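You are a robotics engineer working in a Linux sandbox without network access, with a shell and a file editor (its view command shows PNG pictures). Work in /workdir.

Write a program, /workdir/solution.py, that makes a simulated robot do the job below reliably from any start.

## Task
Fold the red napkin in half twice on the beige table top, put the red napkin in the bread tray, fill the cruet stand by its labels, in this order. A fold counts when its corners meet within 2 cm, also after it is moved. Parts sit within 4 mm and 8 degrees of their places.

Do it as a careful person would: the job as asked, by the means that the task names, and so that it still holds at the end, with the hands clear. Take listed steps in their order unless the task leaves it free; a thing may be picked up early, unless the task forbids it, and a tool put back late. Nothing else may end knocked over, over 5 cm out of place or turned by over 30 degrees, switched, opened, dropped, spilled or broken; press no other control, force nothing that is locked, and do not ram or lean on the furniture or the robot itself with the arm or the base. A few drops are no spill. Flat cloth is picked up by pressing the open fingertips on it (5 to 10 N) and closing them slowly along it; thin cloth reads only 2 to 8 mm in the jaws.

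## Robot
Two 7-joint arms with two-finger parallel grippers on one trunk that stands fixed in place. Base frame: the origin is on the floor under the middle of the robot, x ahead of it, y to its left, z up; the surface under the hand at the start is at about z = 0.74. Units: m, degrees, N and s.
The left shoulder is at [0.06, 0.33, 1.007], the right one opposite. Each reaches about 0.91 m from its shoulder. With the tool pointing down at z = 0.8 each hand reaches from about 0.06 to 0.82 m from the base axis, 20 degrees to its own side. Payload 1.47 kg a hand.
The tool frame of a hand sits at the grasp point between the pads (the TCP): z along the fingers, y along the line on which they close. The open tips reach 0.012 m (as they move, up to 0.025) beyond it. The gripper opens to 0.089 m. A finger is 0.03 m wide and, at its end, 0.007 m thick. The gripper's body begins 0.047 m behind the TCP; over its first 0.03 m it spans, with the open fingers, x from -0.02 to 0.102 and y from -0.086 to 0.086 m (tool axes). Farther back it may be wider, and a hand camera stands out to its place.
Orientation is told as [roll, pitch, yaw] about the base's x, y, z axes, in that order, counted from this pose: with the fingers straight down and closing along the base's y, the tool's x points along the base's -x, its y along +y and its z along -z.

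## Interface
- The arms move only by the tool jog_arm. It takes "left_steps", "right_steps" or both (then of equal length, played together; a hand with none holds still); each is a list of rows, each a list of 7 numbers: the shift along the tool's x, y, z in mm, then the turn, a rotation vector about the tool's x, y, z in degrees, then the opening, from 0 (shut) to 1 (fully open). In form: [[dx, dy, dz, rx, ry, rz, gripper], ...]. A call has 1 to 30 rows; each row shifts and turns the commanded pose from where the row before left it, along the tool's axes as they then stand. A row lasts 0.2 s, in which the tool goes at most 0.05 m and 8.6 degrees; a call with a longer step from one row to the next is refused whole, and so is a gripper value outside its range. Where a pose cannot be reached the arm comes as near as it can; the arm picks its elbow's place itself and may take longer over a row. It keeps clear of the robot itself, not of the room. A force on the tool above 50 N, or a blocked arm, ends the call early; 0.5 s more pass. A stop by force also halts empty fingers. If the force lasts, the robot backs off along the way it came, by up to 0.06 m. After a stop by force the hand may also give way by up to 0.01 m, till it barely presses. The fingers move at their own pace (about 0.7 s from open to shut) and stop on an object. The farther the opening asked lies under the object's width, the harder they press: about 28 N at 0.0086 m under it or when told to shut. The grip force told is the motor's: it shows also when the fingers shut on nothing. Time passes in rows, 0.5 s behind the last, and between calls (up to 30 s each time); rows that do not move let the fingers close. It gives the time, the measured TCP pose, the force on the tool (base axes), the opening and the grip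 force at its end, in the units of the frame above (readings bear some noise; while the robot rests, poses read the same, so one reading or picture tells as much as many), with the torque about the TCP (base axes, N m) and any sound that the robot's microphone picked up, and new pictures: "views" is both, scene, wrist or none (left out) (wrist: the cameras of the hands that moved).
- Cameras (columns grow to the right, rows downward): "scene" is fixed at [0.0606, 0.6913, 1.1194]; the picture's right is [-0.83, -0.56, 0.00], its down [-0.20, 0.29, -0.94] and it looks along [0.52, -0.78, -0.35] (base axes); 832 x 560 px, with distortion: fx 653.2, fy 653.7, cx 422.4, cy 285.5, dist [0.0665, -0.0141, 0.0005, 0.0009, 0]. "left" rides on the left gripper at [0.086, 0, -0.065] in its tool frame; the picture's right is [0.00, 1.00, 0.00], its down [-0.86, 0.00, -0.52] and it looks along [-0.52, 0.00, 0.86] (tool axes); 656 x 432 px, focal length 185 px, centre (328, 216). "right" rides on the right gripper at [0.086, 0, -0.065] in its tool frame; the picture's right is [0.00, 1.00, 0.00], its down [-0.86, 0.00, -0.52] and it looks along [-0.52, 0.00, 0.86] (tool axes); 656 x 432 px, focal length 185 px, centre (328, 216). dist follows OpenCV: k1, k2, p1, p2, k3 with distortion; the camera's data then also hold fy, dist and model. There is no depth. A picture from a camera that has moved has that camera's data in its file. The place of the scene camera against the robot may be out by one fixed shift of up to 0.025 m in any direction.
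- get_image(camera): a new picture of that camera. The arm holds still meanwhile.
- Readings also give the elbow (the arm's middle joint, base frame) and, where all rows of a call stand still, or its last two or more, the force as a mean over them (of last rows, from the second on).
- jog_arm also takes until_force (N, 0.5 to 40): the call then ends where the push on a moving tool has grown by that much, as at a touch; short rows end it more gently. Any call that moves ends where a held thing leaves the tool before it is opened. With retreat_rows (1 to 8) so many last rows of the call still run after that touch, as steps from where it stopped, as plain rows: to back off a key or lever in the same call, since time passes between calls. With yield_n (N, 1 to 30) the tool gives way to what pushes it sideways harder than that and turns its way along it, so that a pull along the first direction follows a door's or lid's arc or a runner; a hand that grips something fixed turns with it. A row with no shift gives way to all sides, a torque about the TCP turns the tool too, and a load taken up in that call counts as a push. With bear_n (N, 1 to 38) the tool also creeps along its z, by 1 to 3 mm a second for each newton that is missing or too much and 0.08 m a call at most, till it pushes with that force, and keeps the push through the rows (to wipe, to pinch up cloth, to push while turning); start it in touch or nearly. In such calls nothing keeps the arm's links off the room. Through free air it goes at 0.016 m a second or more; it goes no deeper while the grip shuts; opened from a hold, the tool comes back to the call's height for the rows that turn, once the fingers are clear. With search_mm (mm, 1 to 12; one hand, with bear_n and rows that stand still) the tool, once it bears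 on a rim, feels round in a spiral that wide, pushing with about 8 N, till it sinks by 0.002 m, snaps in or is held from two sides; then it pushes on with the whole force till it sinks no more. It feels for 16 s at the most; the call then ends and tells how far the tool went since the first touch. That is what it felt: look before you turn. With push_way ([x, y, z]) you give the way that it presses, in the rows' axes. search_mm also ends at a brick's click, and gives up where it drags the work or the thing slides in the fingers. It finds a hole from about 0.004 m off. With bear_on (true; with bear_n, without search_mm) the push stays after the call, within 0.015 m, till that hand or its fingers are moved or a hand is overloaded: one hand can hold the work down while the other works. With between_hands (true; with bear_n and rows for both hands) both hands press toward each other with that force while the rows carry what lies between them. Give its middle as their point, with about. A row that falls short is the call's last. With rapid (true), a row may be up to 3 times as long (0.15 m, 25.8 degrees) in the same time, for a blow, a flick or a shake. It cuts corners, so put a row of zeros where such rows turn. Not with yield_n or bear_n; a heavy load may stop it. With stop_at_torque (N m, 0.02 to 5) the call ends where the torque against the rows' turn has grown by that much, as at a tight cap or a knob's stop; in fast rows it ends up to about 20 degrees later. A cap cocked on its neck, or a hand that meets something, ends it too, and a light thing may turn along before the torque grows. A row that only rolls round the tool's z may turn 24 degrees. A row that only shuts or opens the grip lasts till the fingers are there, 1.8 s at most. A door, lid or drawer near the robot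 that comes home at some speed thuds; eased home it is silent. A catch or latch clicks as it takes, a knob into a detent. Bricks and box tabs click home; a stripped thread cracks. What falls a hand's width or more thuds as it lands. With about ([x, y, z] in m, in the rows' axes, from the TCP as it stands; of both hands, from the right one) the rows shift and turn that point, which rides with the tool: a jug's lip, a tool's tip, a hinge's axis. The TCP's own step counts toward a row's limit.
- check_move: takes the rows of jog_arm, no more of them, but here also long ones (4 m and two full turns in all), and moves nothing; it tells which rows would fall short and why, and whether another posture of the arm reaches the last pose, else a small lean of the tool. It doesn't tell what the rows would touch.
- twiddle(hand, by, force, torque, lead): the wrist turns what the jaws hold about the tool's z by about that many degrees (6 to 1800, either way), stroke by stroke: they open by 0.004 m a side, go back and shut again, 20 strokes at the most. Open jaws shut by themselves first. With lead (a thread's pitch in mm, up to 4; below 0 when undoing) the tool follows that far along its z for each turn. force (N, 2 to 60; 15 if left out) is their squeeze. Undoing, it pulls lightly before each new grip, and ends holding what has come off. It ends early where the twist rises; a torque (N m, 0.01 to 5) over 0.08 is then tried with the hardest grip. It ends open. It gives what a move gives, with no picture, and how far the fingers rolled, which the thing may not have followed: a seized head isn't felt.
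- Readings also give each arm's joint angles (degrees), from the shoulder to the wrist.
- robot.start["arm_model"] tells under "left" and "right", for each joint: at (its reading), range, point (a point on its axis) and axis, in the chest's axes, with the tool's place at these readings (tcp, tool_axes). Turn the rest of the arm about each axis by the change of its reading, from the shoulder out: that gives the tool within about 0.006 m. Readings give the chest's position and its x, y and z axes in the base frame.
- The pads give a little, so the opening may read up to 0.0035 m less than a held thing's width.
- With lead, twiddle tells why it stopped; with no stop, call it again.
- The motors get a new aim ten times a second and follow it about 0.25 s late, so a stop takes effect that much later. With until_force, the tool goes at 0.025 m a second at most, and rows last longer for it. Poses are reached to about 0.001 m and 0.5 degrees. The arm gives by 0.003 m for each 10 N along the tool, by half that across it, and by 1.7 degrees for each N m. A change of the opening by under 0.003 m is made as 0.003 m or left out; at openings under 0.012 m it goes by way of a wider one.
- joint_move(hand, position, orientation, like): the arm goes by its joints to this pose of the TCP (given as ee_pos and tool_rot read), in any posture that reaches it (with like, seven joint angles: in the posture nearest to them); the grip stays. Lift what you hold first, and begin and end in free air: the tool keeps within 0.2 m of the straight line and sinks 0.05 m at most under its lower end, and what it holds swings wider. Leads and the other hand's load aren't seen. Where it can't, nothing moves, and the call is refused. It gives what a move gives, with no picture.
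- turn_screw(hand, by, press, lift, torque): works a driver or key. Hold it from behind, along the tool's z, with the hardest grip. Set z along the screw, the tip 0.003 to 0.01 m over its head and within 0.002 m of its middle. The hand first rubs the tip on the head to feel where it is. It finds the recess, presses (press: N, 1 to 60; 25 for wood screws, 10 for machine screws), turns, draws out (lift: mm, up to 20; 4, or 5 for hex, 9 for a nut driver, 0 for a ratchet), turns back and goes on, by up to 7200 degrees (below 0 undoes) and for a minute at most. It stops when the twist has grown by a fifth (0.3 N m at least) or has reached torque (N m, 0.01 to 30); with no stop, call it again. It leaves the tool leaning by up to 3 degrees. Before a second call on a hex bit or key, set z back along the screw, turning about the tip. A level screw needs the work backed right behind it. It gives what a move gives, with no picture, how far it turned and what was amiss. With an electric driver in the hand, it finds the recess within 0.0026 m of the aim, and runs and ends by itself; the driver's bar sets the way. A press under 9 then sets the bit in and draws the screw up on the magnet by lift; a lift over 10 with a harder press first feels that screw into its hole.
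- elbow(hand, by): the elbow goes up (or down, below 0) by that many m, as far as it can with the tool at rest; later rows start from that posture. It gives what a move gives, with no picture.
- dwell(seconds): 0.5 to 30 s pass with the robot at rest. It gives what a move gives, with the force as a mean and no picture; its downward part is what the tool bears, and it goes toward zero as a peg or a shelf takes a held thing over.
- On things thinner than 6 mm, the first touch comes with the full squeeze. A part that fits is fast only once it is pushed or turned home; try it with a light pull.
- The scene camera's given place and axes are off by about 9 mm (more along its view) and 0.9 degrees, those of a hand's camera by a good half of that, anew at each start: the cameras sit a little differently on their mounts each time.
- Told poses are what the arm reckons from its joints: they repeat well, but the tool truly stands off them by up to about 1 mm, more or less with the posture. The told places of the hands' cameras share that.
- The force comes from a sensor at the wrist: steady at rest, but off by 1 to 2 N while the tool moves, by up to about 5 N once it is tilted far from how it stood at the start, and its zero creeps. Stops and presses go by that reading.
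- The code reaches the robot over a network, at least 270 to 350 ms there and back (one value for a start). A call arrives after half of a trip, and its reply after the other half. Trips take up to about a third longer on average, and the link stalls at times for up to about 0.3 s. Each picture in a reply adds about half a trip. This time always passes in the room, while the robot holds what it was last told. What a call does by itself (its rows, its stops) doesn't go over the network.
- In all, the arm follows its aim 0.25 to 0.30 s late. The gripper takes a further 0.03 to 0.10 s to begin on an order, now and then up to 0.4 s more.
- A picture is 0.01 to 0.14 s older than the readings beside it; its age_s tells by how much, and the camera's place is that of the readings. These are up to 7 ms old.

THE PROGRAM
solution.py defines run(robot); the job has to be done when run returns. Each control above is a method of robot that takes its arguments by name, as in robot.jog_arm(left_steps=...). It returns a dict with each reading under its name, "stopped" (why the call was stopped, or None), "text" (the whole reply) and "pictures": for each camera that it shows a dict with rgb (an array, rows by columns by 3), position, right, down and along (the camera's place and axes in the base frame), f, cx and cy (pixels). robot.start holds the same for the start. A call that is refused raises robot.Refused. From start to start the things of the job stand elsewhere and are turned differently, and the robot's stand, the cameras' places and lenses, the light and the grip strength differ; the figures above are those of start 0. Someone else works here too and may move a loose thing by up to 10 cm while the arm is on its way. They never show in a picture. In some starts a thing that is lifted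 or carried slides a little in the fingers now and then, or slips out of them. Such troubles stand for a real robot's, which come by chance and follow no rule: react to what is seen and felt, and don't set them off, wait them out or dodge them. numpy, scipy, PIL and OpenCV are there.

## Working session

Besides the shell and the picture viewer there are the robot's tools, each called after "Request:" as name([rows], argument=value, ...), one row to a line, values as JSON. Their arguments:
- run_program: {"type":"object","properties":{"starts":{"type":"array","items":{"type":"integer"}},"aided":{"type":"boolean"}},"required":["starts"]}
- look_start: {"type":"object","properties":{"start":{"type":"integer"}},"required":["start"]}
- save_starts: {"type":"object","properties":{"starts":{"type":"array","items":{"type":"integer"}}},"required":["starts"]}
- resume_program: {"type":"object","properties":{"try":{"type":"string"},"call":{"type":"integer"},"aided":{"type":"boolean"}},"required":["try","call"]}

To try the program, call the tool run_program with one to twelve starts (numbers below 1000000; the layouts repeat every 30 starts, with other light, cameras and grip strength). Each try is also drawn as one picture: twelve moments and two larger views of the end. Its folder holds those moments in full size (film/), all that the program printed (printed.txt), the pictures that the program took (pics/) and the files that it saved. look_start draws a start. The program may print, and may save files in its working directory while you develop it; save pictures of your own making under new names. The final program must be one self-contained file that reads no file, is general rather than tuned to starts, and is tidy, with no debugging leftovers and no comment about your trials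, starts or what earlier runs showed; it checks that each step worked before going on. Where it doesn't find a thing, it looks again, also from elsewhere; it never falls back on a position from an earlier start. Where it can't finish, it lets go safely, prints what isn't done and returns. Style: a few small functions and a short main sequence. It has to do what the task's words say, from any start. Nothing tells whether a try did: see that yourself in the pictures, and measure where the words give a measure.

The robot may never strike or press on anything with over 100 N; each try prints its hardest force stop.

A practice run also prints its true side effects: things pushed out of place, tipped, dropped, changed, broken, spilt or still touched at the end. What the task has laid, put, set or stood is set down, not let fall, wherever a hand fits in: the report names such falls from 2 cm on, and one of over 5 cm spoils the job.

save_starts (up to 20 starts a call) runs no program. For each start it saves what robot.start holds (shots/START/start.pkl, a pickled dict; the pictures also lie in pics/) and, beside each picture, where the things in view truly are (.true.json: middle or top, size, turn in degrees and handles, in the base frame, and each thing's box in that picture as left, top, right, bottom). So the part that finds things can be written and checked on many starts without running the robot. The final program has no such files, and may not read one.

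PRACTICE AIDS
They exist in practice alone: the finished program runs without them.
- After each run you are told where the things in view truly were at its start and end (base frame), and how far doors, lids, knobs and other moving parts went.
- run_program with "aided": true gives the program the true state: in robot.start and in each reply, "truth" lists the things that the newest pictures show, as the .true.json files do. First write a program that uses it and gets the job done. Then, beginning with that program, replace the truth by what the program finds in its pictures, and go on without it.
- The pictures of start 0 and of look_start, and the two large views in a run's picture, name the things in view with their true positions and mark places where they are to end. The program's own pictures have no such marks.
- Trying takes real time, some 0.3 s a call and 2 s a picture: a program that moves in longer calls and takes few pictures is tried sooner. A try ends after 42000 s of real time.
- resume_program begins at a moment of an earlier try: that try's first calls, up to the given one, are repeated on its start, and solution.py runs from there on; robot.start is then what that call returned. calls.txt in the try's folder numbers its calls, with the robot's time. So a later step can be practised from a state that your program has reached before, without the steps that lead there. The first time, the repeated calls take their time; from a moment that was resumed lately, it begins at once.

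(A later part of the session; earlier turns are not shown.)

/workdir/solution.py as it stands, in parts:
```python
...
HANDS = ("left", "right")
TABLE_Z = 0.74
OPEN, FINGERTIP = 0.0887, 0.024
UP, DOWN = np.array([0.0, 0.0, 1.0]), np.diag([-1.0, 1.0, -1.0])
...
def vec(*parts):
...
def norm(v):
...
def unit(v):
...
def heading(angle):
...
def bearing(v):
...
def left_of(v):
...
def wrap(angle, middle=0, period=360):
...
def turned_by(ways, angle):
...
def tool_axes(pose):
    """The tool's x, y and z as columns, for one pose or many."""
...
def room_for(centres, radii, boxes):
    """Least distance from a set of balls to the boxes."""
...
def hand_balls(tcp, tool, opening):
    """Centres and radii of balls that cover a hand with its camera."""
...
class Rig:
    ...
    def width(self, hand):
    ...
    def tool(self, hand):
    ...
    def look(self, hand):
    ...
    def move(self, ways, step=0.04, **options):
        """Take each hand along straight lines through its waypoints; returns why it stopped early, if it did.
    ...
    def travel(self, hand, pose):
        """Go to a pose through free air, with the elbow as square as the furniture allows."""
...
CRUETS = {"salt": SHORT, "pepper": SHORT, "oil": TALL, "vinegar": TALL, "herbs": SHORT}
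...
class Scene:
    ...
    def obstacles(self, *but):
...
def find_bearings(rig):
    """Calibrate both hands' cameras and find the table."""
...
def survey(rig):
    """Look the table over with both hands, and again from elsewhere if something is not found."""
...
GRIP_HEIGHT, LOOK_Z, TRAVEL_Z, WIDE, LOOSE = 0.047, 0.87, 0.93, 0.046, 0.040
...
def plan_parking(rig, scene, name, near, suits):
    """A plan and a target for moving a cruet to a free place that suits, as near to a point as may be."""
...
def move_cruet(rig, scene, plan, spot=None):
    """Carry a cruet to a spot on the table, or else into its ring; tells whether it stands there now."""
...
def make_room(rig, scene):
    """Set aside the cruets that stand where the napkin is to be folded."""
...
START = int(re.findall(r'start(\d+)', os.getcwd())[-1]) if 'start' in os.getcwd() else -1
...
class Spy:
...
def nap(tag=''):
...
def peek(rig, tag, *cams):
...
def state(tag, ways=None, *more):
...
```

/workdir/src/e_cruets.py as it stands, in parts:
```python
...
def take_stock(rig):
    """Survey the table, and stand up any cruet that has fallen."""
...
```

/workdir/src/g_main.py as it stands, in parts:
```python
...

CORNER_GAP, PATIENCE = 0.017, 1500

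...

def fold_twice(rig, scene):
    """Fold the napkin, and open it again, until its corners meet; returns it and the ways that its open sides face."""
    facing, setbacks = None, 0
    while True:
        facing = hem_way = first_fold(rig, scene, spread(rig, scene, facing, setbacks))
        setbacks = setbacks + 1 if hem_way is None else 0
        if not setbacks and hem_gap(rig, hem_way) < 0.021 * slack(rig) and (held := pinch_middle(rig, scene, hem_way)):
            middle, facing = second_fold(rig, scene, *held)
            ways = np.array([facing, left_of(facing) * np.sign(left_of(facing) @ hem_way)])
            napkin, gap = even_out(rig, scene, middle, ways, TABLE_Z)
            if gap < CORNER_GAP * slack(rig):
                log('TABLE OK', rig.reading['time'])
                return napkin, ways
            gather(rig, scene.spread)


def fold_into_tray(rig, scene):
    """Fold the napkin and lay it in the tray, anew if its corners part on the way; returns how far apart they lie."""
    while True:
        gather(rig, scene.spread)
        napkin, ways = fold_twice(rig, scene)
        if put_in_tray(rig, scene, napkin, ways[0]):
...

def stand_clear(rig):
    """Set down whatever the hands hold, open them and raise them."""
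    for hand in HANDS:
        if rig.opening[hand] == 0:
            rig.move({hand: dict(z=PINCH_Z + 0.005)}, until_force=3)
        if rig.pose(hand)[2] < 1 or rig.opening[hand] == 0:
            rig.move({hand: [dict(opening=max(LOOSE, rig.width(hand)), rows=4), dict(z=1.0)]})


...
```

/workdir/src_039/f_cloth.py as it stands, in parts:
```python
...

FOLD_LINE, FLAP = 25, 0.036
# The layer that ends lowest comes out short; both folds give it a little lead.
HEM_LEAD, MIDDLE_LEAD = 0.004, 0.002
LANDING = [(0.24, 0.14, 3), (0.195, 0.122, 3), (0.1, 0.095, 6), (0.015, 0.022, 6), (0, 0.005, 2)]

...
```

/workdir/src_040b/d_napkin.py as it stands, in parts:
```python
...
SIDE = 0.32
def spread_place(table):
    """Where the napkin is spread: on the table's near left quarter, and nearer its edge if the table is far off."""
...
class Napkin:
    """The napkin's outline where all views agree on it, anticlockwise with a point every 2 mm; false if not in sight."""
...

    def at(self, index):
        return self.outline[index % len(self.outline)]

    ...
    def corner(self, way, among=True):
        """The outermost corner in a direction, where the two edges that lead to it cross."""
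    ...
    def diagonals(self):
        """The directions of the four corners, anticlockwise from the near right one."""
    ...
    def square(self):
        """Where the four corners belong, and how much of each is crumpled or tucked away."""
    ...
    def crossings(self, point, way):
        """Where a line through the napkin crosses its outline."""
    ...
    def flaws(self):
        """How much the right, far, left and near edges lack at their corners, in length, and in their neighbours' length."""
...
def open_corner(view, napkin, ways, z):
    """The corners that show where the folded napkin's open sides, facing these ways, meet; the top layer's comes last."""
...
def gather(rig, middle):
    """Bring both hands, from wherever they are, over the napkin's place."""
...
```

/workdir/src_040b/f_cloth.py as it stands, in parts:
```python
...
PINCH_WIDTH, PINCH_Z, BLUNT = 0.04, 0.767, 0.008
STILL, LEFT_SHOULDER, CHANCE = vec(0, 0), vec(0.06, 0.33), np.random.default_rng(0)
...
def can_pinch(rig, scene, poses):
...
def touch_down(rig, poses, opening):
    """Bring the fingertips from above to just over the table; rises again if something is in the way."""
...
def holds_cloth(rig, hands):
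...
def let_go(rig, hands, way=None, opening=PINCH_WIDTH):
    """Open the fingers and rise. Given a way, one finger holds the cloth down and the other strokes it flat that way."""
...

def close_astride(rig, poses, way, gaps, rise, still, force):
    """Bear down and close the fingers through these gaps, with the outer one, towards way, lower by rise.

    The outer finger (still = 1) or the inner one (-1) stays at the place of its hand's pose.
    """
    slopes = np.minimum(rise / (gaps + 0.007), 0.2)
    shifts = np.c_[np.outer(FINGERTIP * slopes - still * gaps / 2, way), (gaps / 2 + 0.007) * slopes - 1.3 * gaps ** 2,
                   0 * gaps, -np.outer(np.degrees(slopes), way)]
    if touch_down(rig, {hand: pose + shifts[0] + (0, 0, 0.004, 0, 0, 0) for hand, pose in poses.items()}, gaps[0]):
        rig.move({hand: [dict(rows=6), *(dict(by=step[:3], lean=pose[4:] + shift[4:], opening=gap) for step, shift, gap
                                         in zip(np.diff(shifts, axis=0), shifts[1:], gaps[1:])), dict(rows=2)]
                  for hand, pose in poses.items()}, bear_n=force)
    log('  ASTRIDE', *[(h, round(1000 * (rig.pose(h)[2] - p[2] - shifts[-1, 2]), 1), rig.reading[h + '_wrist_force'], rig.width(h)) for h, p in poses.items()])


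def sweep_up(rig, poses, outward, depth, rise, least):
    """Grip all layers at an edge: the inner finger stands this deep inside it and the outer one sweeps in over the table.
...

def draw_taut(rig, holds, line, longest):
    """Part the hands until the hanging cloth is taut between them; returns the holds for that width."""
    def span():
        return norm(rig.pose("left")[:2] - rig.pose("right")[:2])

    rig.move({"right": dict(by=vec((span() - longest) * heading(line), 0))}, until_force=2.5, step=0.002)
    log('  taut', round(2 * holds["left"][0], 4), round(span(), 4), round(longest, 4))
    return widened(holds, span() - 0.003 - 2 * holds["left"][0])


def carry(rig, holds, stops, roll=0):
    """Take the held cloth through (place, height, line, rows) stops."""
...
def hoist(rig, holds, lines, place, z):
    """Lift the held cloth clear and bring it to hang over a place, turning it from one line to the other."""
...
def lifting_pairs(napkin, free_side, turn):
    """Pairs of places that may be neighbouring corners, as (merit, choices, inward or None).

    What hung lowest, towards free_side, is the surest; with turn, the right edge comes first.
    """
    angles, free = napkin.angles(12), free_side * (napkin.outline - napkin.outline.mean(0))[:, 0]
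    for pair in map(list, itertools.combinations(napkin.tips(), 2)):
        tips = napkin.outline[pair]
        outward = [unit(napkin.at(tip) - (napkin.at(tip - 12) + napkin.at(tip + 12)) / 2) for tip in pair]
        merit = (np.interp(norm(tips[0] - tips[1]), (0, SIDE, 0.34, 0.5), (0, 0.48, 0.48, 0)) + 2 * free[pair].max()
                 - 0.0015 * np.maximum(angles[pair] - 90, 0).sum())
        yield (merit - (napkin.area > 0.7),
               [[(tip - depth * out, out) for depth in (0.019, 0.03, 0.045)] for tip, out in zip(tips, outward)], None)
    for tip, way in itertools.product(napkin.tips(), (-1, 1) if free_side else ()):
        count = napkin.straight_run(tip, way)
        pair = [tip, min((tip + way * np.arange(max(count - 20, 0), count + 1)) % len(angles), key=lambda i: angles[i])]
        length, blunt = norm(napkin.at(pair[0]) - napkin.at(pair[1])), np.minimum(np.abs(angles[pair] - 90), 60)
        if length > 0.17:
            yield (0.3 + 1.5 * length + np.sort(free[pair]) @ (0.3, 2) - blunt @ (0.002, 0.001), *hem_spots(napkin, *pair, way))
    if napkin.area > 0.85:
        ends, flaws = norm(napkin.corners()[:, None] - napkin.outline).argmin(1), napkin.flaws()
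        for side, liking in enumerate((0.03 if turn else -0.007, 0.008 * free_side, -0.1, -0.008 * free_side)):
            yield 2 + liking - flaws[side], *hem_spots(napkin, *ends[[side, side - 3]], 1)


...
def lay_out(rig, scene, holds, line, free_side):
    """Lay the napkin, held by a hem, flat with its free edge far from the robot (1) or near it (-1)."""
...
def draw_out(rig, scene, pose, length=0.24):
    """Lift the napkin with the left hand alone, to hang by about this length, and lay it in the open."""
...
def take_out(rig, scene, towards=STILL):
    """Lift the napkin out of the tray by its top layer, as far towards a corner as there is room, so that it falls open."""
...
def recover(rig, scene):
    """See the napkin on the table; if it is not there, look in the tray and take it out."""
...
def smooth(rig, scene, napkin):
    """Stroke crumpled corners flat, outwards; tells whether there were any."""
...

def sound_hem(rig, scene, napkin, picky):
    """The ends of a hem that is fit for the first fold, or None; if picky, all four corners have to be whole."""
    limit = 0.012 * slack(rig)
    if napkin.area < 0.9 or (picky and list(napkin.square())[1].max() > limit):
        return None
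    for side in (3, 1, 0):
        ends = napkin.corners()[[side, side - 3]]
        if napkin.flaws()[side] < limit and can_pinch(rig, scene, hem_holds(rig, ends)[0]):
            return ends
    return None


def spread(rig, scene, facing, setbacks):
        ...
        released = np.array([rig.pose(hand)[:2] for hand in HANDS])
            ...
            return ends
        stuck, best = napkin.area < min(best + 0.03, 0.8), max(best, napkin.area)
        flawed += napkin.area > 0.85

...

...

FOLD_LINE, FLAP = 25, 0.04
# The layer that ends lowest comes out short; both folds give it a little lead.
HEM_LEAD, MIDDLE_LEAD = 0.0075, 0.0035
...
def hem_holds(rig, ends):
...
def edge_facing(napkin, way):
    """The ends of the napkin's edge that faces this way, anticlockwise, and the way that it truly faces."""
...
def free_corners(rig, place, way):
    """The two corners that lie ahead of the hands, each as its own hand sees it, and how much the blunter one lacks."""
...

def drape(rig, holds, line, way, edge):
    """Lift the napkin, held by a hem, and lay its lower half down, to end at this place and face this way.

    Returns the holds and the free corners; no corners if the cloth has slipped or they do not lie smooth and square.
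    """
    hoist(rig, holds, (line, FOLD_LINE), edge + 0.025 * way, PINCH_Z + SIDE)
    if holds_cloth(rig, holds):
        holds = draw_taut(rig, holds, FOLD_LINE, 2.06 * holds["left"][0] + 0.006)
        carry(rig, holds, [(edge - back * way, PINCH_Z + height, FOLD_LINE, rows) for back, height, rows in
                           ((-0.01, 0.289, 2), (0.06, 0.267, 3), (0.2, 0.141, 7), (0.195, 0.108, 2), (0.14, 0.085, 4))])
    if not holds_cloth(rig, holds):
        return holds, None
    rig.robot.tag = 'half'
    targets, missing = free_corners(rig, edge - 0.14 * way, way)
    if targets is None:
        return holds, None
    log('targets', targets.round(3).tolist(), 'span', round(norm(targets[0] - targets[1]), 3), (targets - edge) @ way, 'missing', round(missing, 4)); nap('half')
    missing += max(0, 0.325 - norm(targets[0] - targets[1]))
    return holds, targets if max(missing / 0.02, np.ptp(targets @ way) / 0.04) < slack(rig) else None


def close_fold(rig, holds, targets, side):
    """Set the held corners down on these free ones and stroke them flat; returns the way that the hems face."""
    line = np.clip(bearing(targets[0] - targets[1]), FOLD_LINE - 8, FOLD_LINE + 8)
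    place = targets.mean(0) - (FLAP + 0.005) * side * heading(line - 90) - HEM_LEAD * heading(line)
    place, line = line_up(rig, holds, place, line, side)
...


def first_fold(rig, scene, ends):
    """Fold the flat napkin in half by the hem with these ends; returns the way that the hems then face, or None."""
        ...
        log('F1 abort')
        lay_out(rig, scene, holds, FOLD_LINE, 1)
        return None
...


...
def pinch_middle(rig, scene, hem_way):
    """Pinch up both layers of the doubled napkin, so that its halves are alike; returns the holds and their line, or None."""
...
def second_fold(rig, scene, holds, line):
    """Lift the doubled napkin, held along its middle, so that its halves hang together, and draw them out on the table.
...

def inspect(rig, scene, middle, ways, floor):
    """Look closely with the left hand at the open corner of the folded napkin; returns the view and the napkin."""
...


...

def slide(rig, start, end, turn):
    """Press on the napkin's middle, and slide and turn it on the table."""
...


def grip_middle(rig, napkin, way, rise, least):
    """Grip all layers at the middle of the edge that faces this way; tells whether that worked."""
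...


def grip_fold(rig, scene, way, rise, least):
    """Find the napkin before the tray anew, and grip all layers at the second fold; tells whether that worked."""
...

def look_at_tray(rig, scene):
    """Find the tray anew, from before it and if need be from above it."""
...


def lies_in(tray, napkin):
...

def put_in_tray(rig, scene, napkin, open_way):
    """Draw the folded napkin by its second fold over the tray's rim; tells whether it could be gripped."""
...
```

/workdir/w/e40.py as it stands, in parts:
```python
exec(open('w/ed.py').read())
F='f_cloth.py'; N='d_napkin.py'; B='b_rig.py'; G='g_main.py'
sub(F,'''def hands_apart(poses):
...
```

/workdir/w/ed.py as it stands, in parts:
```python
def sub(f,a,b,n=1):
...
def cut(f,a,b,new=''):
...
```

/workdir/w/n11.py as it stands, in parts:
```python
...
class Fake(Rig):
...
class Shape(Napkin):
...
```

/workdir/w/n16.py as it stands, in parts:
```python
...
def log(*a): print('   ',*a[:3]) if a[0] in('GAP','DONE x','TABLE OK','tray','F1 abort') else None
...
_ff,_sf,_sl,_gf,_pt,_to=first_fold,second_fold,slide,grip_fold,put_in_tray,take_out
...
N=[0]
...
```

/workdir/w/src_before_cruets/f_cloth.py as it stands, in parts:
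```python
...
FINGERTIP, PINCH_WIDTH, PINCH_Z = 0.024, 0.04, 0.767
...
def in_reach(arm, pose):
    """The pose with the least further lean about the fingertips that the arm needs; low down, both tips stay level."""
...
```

```bash
cd /workdir; cat > w/e1.py <<'E'
exec(open('w/ed.py').read())
F='f_cloth.py'
cut(F,'def close_astride','def draw_taut','''def sweep_up(rig, pose, outward, depth, rise, least):
    """Grip all layers at an edge with the left hand; lets go again unless its jaws then read at least least.

    The inner finger stands at the pose, this deep inside the edge; the outer one, lower by rise, sweeps in over the table.
    """
    start, gaps = vec(0.7 * depth * outward, 0, 0, 0, 0), np.linspace(depth + 0.005, 0, 14)
    pose, slopes = rig.arms["left"].in_reach(pose + start) - start, np.minimum(rise / (gaps + 0.007), 0.2)
    shifts = np.c_[np.outer(FINGERTIP * slopes + gaps / 2, outward), (gaps / 2 + 0.007) * slopes - 1.3 * gaps ** 2,
                   0 * gaps, -np.outer(np.degrees(slopes), outward)]
    if not touch_down(rig, {"left": pose + shifts[0] + (0, 0, 0.004, 0, 0, 0)}, gaps[0]):
        return False
    steps = [dict(by=step[:3], lean=pose[4:] + shift[4:], opening=gap)
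             for step, shift, gap in zip(np.diff(shifts, axis=0), shifts[1:], gaps[1:])]
    rig.move({"left": [dict(rows=6), *steps, dict(rows=2)]}, bear_n=10)
    rig.move({"left": dict(opening=0)})
    peek(rig, 'swept', 'left')
    if least < rig.width("left") < 0.02:
        return True
    let_go(rig, ["left"], outward, depth)
    return False


''')
sub(F,'''    if napkin.area > 0.85:
        ends, flaws''','''    if napkin.area > (0.74 if list(napkin.square())[1].max() < 0.015 else 0.85):
        ends, flaws''')
cut(F,'def sound_hem','        stuck, best','''def sound_hem(rig, scene, napkin):
    """The ends of a hem that is fit for the first fold, or None."""
    for side in (3, 1, 0) if napkin.area > 0.9 else ():
        ends = napkin.corners()[[side, side - 3]]
        if napkin.flaws()[side] < 0.012 * slack(rig) and can_pinch(rig, scene, hem_holds(rig, ends)[0]):
            return ends
    return None


def spread(rig, scene, facing, setbacks):
    """Work the napkin open until it lies flat; returns the ends of a hem to fold it by.

    If it is doubled, facing is the way that its hems face. After a setback in the first fold its corners
    are smoothed, and after every second one it is laid out anew.
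    """
    free_side, best, flawed, misses, fresh = 0, 0, 0, 0, setbacks % 2 or not setbacks
    while rig.reading["time"] < 1.3 * PATIENCE:
        released = np.array([rig.pose(hand)[:2] for hand in HANDS])
        napkin = recover(rig, scene)
        if napkin.area > 0.85 and (setbacks or flawed and sound_hem(rig, scene, napkin) is None) and smooth(rig, scene, napkin):
            napkin = recover(rig, scene)
        if fresh and (ends := sound_hem(rig, scene, napkin)) is not None:
            return ends
''')
cut(F,'FOLD_LINE, FLAP','LANDING','''FOLD_LINE, FLAP = 25, 0.036
MIDDLE_LEAD = 0.0035  # the half that ends lowest comes out short, so the second fold gives it a little more
DRAPING = [(-0.01, 0.289, 2), (0.06, 0.267, 3), (0.2, 0.141, 7), (0.195, 0.108, 2), (0.14, 0.085, 4)]
''')
sub(F,' - HEM_LEAD * heading(line)','')
cut(F,'def drape','def close_fold','''def drape(rig, holds, line, way, edge):
    """Lift the napkin, held by a hem, and lay its lower half down, to end at this place and face this way.

    Returns the holds and the free corners; no corners if the cloth slips or they will not lie smooth and square.
    """
    for again in range(4):
        hoist(rig, holds, (FOLD_LINE if again else line, FOLD_LINE), edge + 0.025 * way, PINCH_Z + SIDE)
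        if not holds_cloth(rig, holds):
            break
        if not again:
            holds = draw_taut(rig, holds, FOLD_LINE, 2.06 * holds["left"][0] + 0.006)
        carry(rig, holds, [(edge - back * way, PINCH_Z + height, FOLD_LINE, rows) for back, height, rows in DRAPING])
        rig.robot.tag = 'half'
        targets, missing = free_corners(rig, edge - 0.14 * way, way)
        if targets is None or not holds_cloth(rig, holds):
            break
        log('targets', again, targets.round(3).tolist(), 'span', round(norm(targets[0] - targets[1]), 3), (targets - edge) @ way, 'missing', round(missing, 4)); nap('half')
        missing += max(0, 0.325 - norm(targets[0] - targets[1]))
        if max(missing / 0.02, np.ptp(targets @ way) / 0.04) < slack(rig):
            return holds, targets
    return holds, None


''')
sub(F,'lay_out(rig, scene, holds, FOLD_LINE, 1)','lay_out(rig, scene, holds, FOLD_LINE, 1 if scene.table[0] > 0.585 else -1)')
cut(F,'def inspect','def slide','''def inspect(rig, scene, middle, ways, floor=TABLE_Z):
    """Look closely with the left hand at the folded napkin's open corner; returns it and how far apart its corners lie."""
    place = middle + (0.015, 0.1) @ ways
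    for height in (0.82, 0.85, 0.89):
        pose = rig.arms["left"].in_reach(vec(place, height, wrap(bearing(ways[0]), bearing(place - LEFT_SHOULDER)), 0, 0))
        if room_for(*hand_balls(pose[:3], tool_axes(pose), OPEN), scene.obstacles()) > 0.008:
            break
    rig.move({"left": [dict(to=pose, z=max(height, 0.86), opening=OPEN), dict(to=pose)]})
    rig.robot.tag = 'inspect'
    view = rig.look("left")
    rig.move({"left": dict(z=0.9)})
    napkin = Napkin([view], middle, floor + 0.003)
    if not napkin.quartered():
        log('GAP', 320, napkin.area); state('seen', ways)
        return napkin, SIDE
    ways = turned_by(ways, wrap(bearing(napkin.diagonals()[0]) + 45 - bearing(ways[0]), 0, 90))
    corners = open_corner(view, napkin, ways, floor + 0.003)
    log('GAP', round(1000 * norm(corners[:, None] - corners).max()), ((corners - corners[-1]) @ ways.T * 1000).round().tolist(), round(napkin.area, 3)); state('seen', ways)
    return napkin, norm(corners[:, None] - corners).max()


# ---------------------------------------------------------------- moving the folded napkin

FOLD_DEPTH, ALONE = 0.052, {"left": (0, 0, 0)}
# Ways for the gripped fold, as (distance ahead, height, rows).
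ALONG_TABLE = [(0.06, 0.08, 5), (0.08, 0.08, 2), (0.15, 0.04, 6), (0.19, 0.016, 4), (0.19, 0.006, 2)]
OVER_RIM = [(0.1, 0.08, 6), (0.18, 0.08, 6), (0.25, 0.04, 6), (0.29, 0.02, 4), (0.29, 0.01, 2)]


''')
cut(F,'def grip_middle','def look_at_tray','''def grip_fold(rig, middle, way, rise, least):
    """Find the folded napkin anew, and grip all layers at the edge that faces this way; tells whether that worked."""
    rig.travel("left", vec(middle + 0.05 * way, 0.98, 0, 0, 0))
    rig.move({"left": dict(opening=OPEN)})
    rig.robot.tag = 'slid'
    napkin = Napkin([rig.look("left")], middle)
    state('slid')
    if not napkin.quartered():
        return False
    ends, outward = edge_facing(napkin, way)
    place = napkin.crossings(ends.mean(0), outward)[1] - FOLD_DEPTH * outward
    pose = rig.arms["left"].in_reach(vec(place, TABLE_Z + FINGERTIP, bearing(outward) + 90, 0, 0))
    return sweep_up(rig, pose, outward, FOLD_DEPTH, rise, least)


def draw_along(rig, napkin, ways, start, way, stops):
    """Slide the folded napkin to start, grip its second fold and draw it this way through the stops.

    Returns the ways that its open sides then face, or None if it could not be gripped.
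    """
    corners = napkin.corners()
    facing = max(left_of(unit(corners - np.roll(corners, -1, 0))), key=lambda out: -out @ ways[0])
    slide(rig, corners.mean(0), start, wrap(bearing(way) - bearing(facing)))
    if not any(grip_fold(rig, start, way, *grip) for grip in ((0.003, 0.004), (0.0015, 0.004), (0.0015, 0.0006))):
        return None
    state('tgrip')
    carry(rig, ALONE, [(start + ahead * way, PINCH_Z + height, bearing(way) + 90, rows) for ahead, height, rows in stops])
    state('laid')
    let_go(rig, ALONE, way)
    return turned_by(ways, bearing(-way) - bearing(ways[0]))


def settle(rig, scene, middle, ways):
    """Draw the folded napkin along the table, which pulls its lower layers straight.

    Returns it and the ways that its open sides face; if its corners do not meet, shakes it open and returns None.
    """
    napkin, gap = inspect(rig, scene, middle, ways)
    start, way = vec(scene.spread[0], scene.table[1] + 0.26), vec(0, -1)
    if not napkin.quartered() or (ways := draw_along(rig, napkin, ways, start, way, ALONG_TABLE)) is None:
        return None
    napkin, gap = inspect(rig, scene, start + 0.16 * way, ways)
    if gap < CORNER_GAP * slack(rig):
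        log('TABLE OK', rig.reading['time'])
        return napkin, ways
    if napkin:
        spot = napkin.corner(ways.sum(0)) - 0.03 * ways.sum(0)
        draw_out(rig, scene, rig.arms["left"].in_reach(vec(spot, PINCH_Z + 0.006, 0, 0, 0)), 0.33)
    return None


''')
cut(F,'def put_in_tray','','''def put_in_tray(rig, scene, napkin, ways):
    """Draw the folded napkin over the tray's rim; returns how far apart its corners then lie.

    If they do not meet, or it does not lie within the tray, takes it out again and returns None.
    """
    look_at_tray(rig, scene)
    way = heading(scene.tray[2] - 90)
    if (ways := draw_along(rig, napkin, ways, scene.tray[:2] - 0.25 * way, way, OVER_RIM)) is None:
        return None
    napkin, gap = inspect(rig, scene, scene.tray[:2], ways, TABLE_Z + 0.004)
    if gap < CORNER_GAP * slack(rig) and lies_in(scene.tray, napkin):
        log('DONE x', round(1000 * gap), rig.reading['time'])
        return gap
    take_out(rig, scene, ways.sum(0))
    return None
''')
sub('d_napkin.py','''    def at(self, index):''','''    def quartered(self):
        return 0.2 < self.area < 0.34

    def at(self, index):''')
cut('g_main.py','def fold_twice','def stand_clear','''def fold_twice(rig, scene):
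    """Fold the napkin twice, starting anew when a fold fails; returns its middle and the ways that its open sides face."""
    hem_way, setbacks = None, 0
    while True:
        hem_way = first_fold(rig, scene, spread(rig, scene, hem_way, setbacks))
        setbacks = setbacks + 1 if hem_way is None else 0
        if not setbacks and hem_gap(rig, hem_way) < 0.021 * slack(rig) and (held := pinch_middle(rig, scene, hem_way)):
            middle, along = second_fold(rig, scene, *held)
            return middle, np.array([along, left_of(along) * np.sign(left_of(along) @ hem_way)])


def fold_into_tray(rig, scene):
    """Fold the napkin and lay it in the tray, anew until its corners meet in both places; returns how far apart they lie."""
    while True:
        gather(rig, scene.spread)
        folded = settle(rig, scene, *fold_twice(rig, scene))
        if folded and (gap := put_in_tray(rig, scene, *folded)) is not None:
            return gap


''')
sub('g_main.py','CORNER_GAP, PATIENCE = 0.017','CORNER_GAP, PATIENCE = 0.015')
E
python3 w/e1.py; cat > w/x15.py <<'E'
_Rig=Rig
class Rig(_Rig):
    def __init__(s,robot): super().__init__(robot); robot.rig=s
_pm=hem_gap
def hem_gap(rig,hem): state('f1',np.array([heading(wrap(bearing(hem)+90,0,180)),hem])); return _pm(rig,hem)
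_slack=slack
def slack(rig): return 1.5 if time.time()-_t0>1300 else _slack(rig)
def topple(rig,scene):
    global release
    name=list(CRUETS)[START%5]; T=scene.table
    plan,spot=plan_parking(rig,scene,name,scene.cruets[name],lambda s:(s[:,0]>T[0]-.27)&(s[:,0]<T[0]-.03)&(np.abs(s[:,1]-T[1]-.03)<.2))
    if plan.merit<-.004: return log('no topple')
    keep=release
    def push(rig,hand,opening):
        rig.move({hand:dict(opening=LOOSE)}); y=rig.tool(hand)[:,1]; y=y*np.sign(y[:2]@(T+(-.15,.08)-spot[:2]))
        rig.move({hand:[dict(z=TABLE_Z+CRUETS[name]+.012,rows=3),dict(by=.035*y,rows=4),dict(by=.02*y+.05*UP,rows=2)]}); keep(rig,hand,opening)
    release=push; move_cruet(rig,scene,plan,spot); release=keep
LOW=[(0.05, 0.03, 4), (0.17, 0.016, 8), (0.19, 0.012, 2), (0.19, 0.006, 2)]
def run(robot):
    global WALL
    WALL=1900; spy=Spy(robot); rig=Rig(spy)
    try:
        find_bearings(rig); topple(rig,survey(rig)); scene=make_room(rig,take_stock(rig))
        gather(rig,scene.spread); middle,ways=fold_twice(rig,scene)
        napkin,gap=inspect(rig,scene,middle,ways); start,way=vec(scene.spread[0],scene.table[1]+.26),vec(0,-1)
        for kind in ('HH','LH','HL')[START%3]:
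            log('RELAY',kind); ways=draw_along(rig,napkin,ways,start,way,ALONG_TABLE if kind=='H' else LOW)
            napkin,gap=inspect(rig,scene,start+.16*way,ways)
            if time.time()-_t0>2000: break
        log('RELAY T'); look_at_tray(rig,scene); way=heading(scene.tray[2]-90)
        ways=draw_along(rig,napkin,ways,scene.tray[:2]-.25*way,way,OVER_RIM); inspect(rig,scene,scene.tray[:2],ways,TABLE_Z+.004)
    except Exception: log(traceback.format_exc())
    state('end'); log('FINISH t',spy.last['time'],'wall',round(time.time()-_t0))
E
./mk.sh x15; python3 w/undef.py solution.py; cat w/n16.py
```

```text
1964 solution.py
unused ['run', 'devrig', 'ROUNDS', 'TRY', 'VAR']
src=open('w/n11.py').read(); exec(src[:src.index('seen=set()')])
def log(*a): print('   ',*a[:3]) if a[0] in('GAP','DONE x','TABLE OK','tray','F1 abort') else None
def find_tray(v,m,r): return m.copy(),1
class V:
    def sample(s,im,p): return np.ones(p.shape[:-1])
def redness(v): return None
Fake.look=lambda s,h: V()
_ff,_sf,_sl,_gf,_pt,_to=first_fold,second_fold,slide,grip_fold,put_in_tray,take_out
def first_fold(rig,sc,e):
    global AFTER
    h=_ff(rig,sc,e); AFTER=Shape(hem_place(T,h)-.08*h,.33,.16,FOLD_LINE); return h
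def second_fold(*a):
    global AFTER
    m,w=_sf(*a); AFTER=Shape(m+.02*w,.16,.16,bearing(w)); SHORT_BY[:]=[(0,0),(.02,0)]; return m,w
def slide(rig,a,b,t):
    global AFTER
    _sl(rig,a,b,t); AFTER=Shape(b,.16,.16,sc.tray[2])
N=[0]
def put_in_tray(*a):
    global AFTER
    _w=Fake.width; Fake.width=lambda s,h:.008; r=_pt(*a); Fake.width=_w; AFTER=Shape(sc.tray[:2],.16,.16,sc.tray[2]); N[0]+=1
    if N[0]%2: SHORT_BY[:]=[(0,.025)]*4
    return r
def take_out(*a):
    global AFTER
    _to(*a); AFTER=Shape(spread_place(T),.322,.322,0)
def lopsided(*a): return vec(.004,.002)
def overhang(*a): return -.001
for s in eval(sys.argv[1]):
    th=L[s]; st=load(f'shots/{s}/start.pkl'); rig=Fake(st); rig.sc=sc=rig.scene=mk(th); rig.out=[]; T=sc.table; sc.spread=spread_place(T); SHORT_BY=[]
    make_room(rig,sc); AFTER=Shape(spread_place(T),.322,.322,0)
    print(s,fold_into_tray(rig,sc)); stand_clear(rig)
    print({(b[0],str(b[1]),b[-1]) if b[1]!='unlevel' else 'u' for b in map(lambda b:tuple(map(str,b)),rig.bad)})
```

```bash
cd /workdir; python3 - <<'E'
s=open('w/n16.py').read()
s=s.replace("_ff,_sf,_sl,_gf,_pt,_to=first_fold,second_fold,slide,grip_fold,put_in_tray,take_out","_ff,_sf,_sl,_gf,_pt,_to,_do=first_fold,second_fold,slide,grip_fold,draw_along,take_out,draw_out")
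i=s.index("def put_in_tray"); j=s.index("def take_out")
s=s[:i]+'''def draw_along(rig,n,ways,start,way,stops):
    global AFTER
    _w=Fake.width; Fake.width=lambda s,h:.008; r=_pt(rig,n,ways,start,way,stops); Fake.width=_w; AFTER=Shape(start+(stops[-1][0]-.035)*way,.16,.16,bearing(way)); N[0]+=1
    SHORT_BY[:]=[(0,.025)] if N[0]%5 in(1,3) else []
    return r
def draw_out(*a):
    global AFTER
    r=_do(*a); AFTER=Shape(spread_place(T),.322,.322,0); return r
'''+s[j:]
s=s.replace("AFTER=Shape(b,.16,.16,sc.tray[2])","AFTER=Shape(b,.16,.16,0)").replace("sc.spread=spread_place(T);","sc.spread=spread_place(T); sc.fallen={};")
open('w/n17.py','w').write(s)
E
timeout 550 python3 w/n17.py "[13,11,22]" 2>&1 | tail -50 | cut -c1-400
```

```text
    GAP 20 [[20.0, 0.0], [20.0, 0.0], [0.0, 0.0]]
    GAP 25 [[0.0, 25.0], [0.0, 25.0], [0.0, 0.0]]
    GAP 20 [[20.0, 0.0], [20.0, 0.0], [0.0, 0.0]]
    GAP 0 [[0.0, 0.0], [0.0, 0.0], [0.0, 0.0]]
    TABLE OK 0
    tray [ 0.417 -0.212  1.   ] [ 0.417 -0.212  1.   ]
    GAP 25 [[0.0, 25.0], [0.0, 25.0], [0.0, 0.0]]
    GAP 20 [[20.0, 0.0], [20.0, 0.0], [0.0, 0.0]]
    GAP 0 [[0.0, 0.0], [0.0, 0.0], [0.0, 0.0]]
    TABLE OK 0
    tray [ 0.417 -0.212  1.   ] [ 0.417 -0.212  1.   ]
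    GAP 0 [[0.0, 0.0], [0.0, 0.0], [0.0, 0.0]]
    DONE x 0 0
13 0.0
{('l', '[-0.1, -0.17, 0.78, 1.0, 0.0, 0.0]', 'e0 c152 -22'), ('l', '[-0.14, -0.25, 0.78, 1.0, 0.0, 0.0]', 'e0 c77 -24'), ('l', '[-0.14, -0.25, 0.79, 1.0, 0.0, 0.0]', 'e0 c77 -14'), ('l', '[-0.1, -0.17, 0.8, 1.0, 0.0, 0.0]', 'e0 c163 -2'), ('l', '[-0.14, -0.25, 0.78, 1.0, 0.0, 0.0]', 'e0 c77 -19'), ('l', '[-0.14, -0.23, 0.8, 1.0, 0.0, 0.0]', 'e0 c97 -4'), ('l', '[-0.14, -0.26, 0.78, 1.0, 0.0, 0.0]'
    GAP 20 [[20.0, -0.0], [20.0, -0.0], [0.0, 0.0]]
    GAP 25 [[-0.0, 25.0], [-0.0, 25.0], [0.0, 0.0]]
    GAP 20 [[20.0, -0.0], [20.0, -0.0], [0.0, 0.0]]
    GAP 0 [[0.0, 0.0], [0.0, 0.0], [0.0, 0.0]]
    TABLE OK 0
    tray [  0.442  -0.247 -10.   ] [  0.442  -0.247 -10.   ]
    GAP 25 [[0.0, 25.0], [0.0, 25.0], [0.0, 0.0]]
    GAP 20 [[20.0, -0.0], [20.0, -0.0], [0.0, 0.0]]
    GAP 0 [[0.0, 0.0], [0.0, 0.0], [0.0, 0.0]]
    TABLE OK 0
    tray [  0.442  -0.247 -10.   ] [  0.442  -0.247 -10.   ]
    GAP 0 [[0.0, 0.0], [0.0, 0.0], [0.0, 0.0]]
    DONE x 0 0
11 0.0
{('l', '[-0.18, -0.25, 0.77, -10.0, 0.0, 0.0]', 'e9 c84 -26'), ('l', '[-0.18, -0.25, 0.84, -10.0, 0.0, 0.0]', 'e16 c90 44'), ('l', '[-0.18, -0.25, 0.81, -10.0, 0.0, 0.0]', 'e12 c86 9'), ('l', '[-0.2, -0.14, 0.79, -10.0, 0.0, 0.0]', 'e0 c184 -12'), ('l', '[-0.2, -0.14, 0.8, -10.0, 0.0, 0.0]', 'e0 c184 -2'), ('l', '[-0.17, -0.24, 0.78, -10.0, 0.0, 0.0]', 'e0 c93 -24'), ('l', '[-0.17, -0.24, 0.78, -1
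    GAP 20 [[20.0, 0.0], [20.0, 0.0], [0.0, 0.0]]
    GAP 25 [[-0.0, 25.0], [-0.0, 25.0], [0.0, 0.0]]
    GAP 20 [[20.0, 0.0], [20.0, 0.0], [0.0, 0.0]]
    GAP 0 [[0.0, 0.0], [0.0, 0.0], [0.0, 0.0]]
    TABLE OK 0
    tray [ 0.466 -0.026  0.   ] [ 0.466 -0.026  0.   ]
    GAP 25 [[0.0, 25.0], [0.0, 25.0], [0.0, 0.0]]
    GAP 20 [[20.0, 0.0], [20.0, 0.0], [0.0, 0.0]]
    GAP 0 [[0.0, 0.0], [0.0, 0.0], [0.0, 0.0]]
    TABLE OK 0
    tray [ 0.466 -0.026  0.   ] [ 0.466 -0.026  0.   ]
    GAP 0 [[0.0, 0.0], [0.0, 0.0], [0.0, 0.0]]
    DONE x 0 0
22 0.0
{('l', '[-0.29, -0.08, 0.8, 0.0, 0.0, 0.0]', 'e0 c250 -2'), ('l', '[-0.29, -0.08, 0.78, 0.0, 0.0, 0.0]', 'e0 c250 -22'), ('l', '[-0.29, -0.08, 0.79, 0.0, 0.0, 0.0]', 'e0 c250 -12'), ('l', '[-0.24, -0.18, 0.78, 0.0, 0.0, 0.0]', 'e0 c154 -25'), ('l', '[-0.24, -0.17, 0.79, 0.0, 0.0, 0.0]', 'e0 c163 -14'), ('l', '[-0.24, -0.17, 0.78, 0.0, 0.0, 0.0]', 'e0 c163 -24'), 'u', ('l', '[-0.24, -0.18, 0.77, 0.
```

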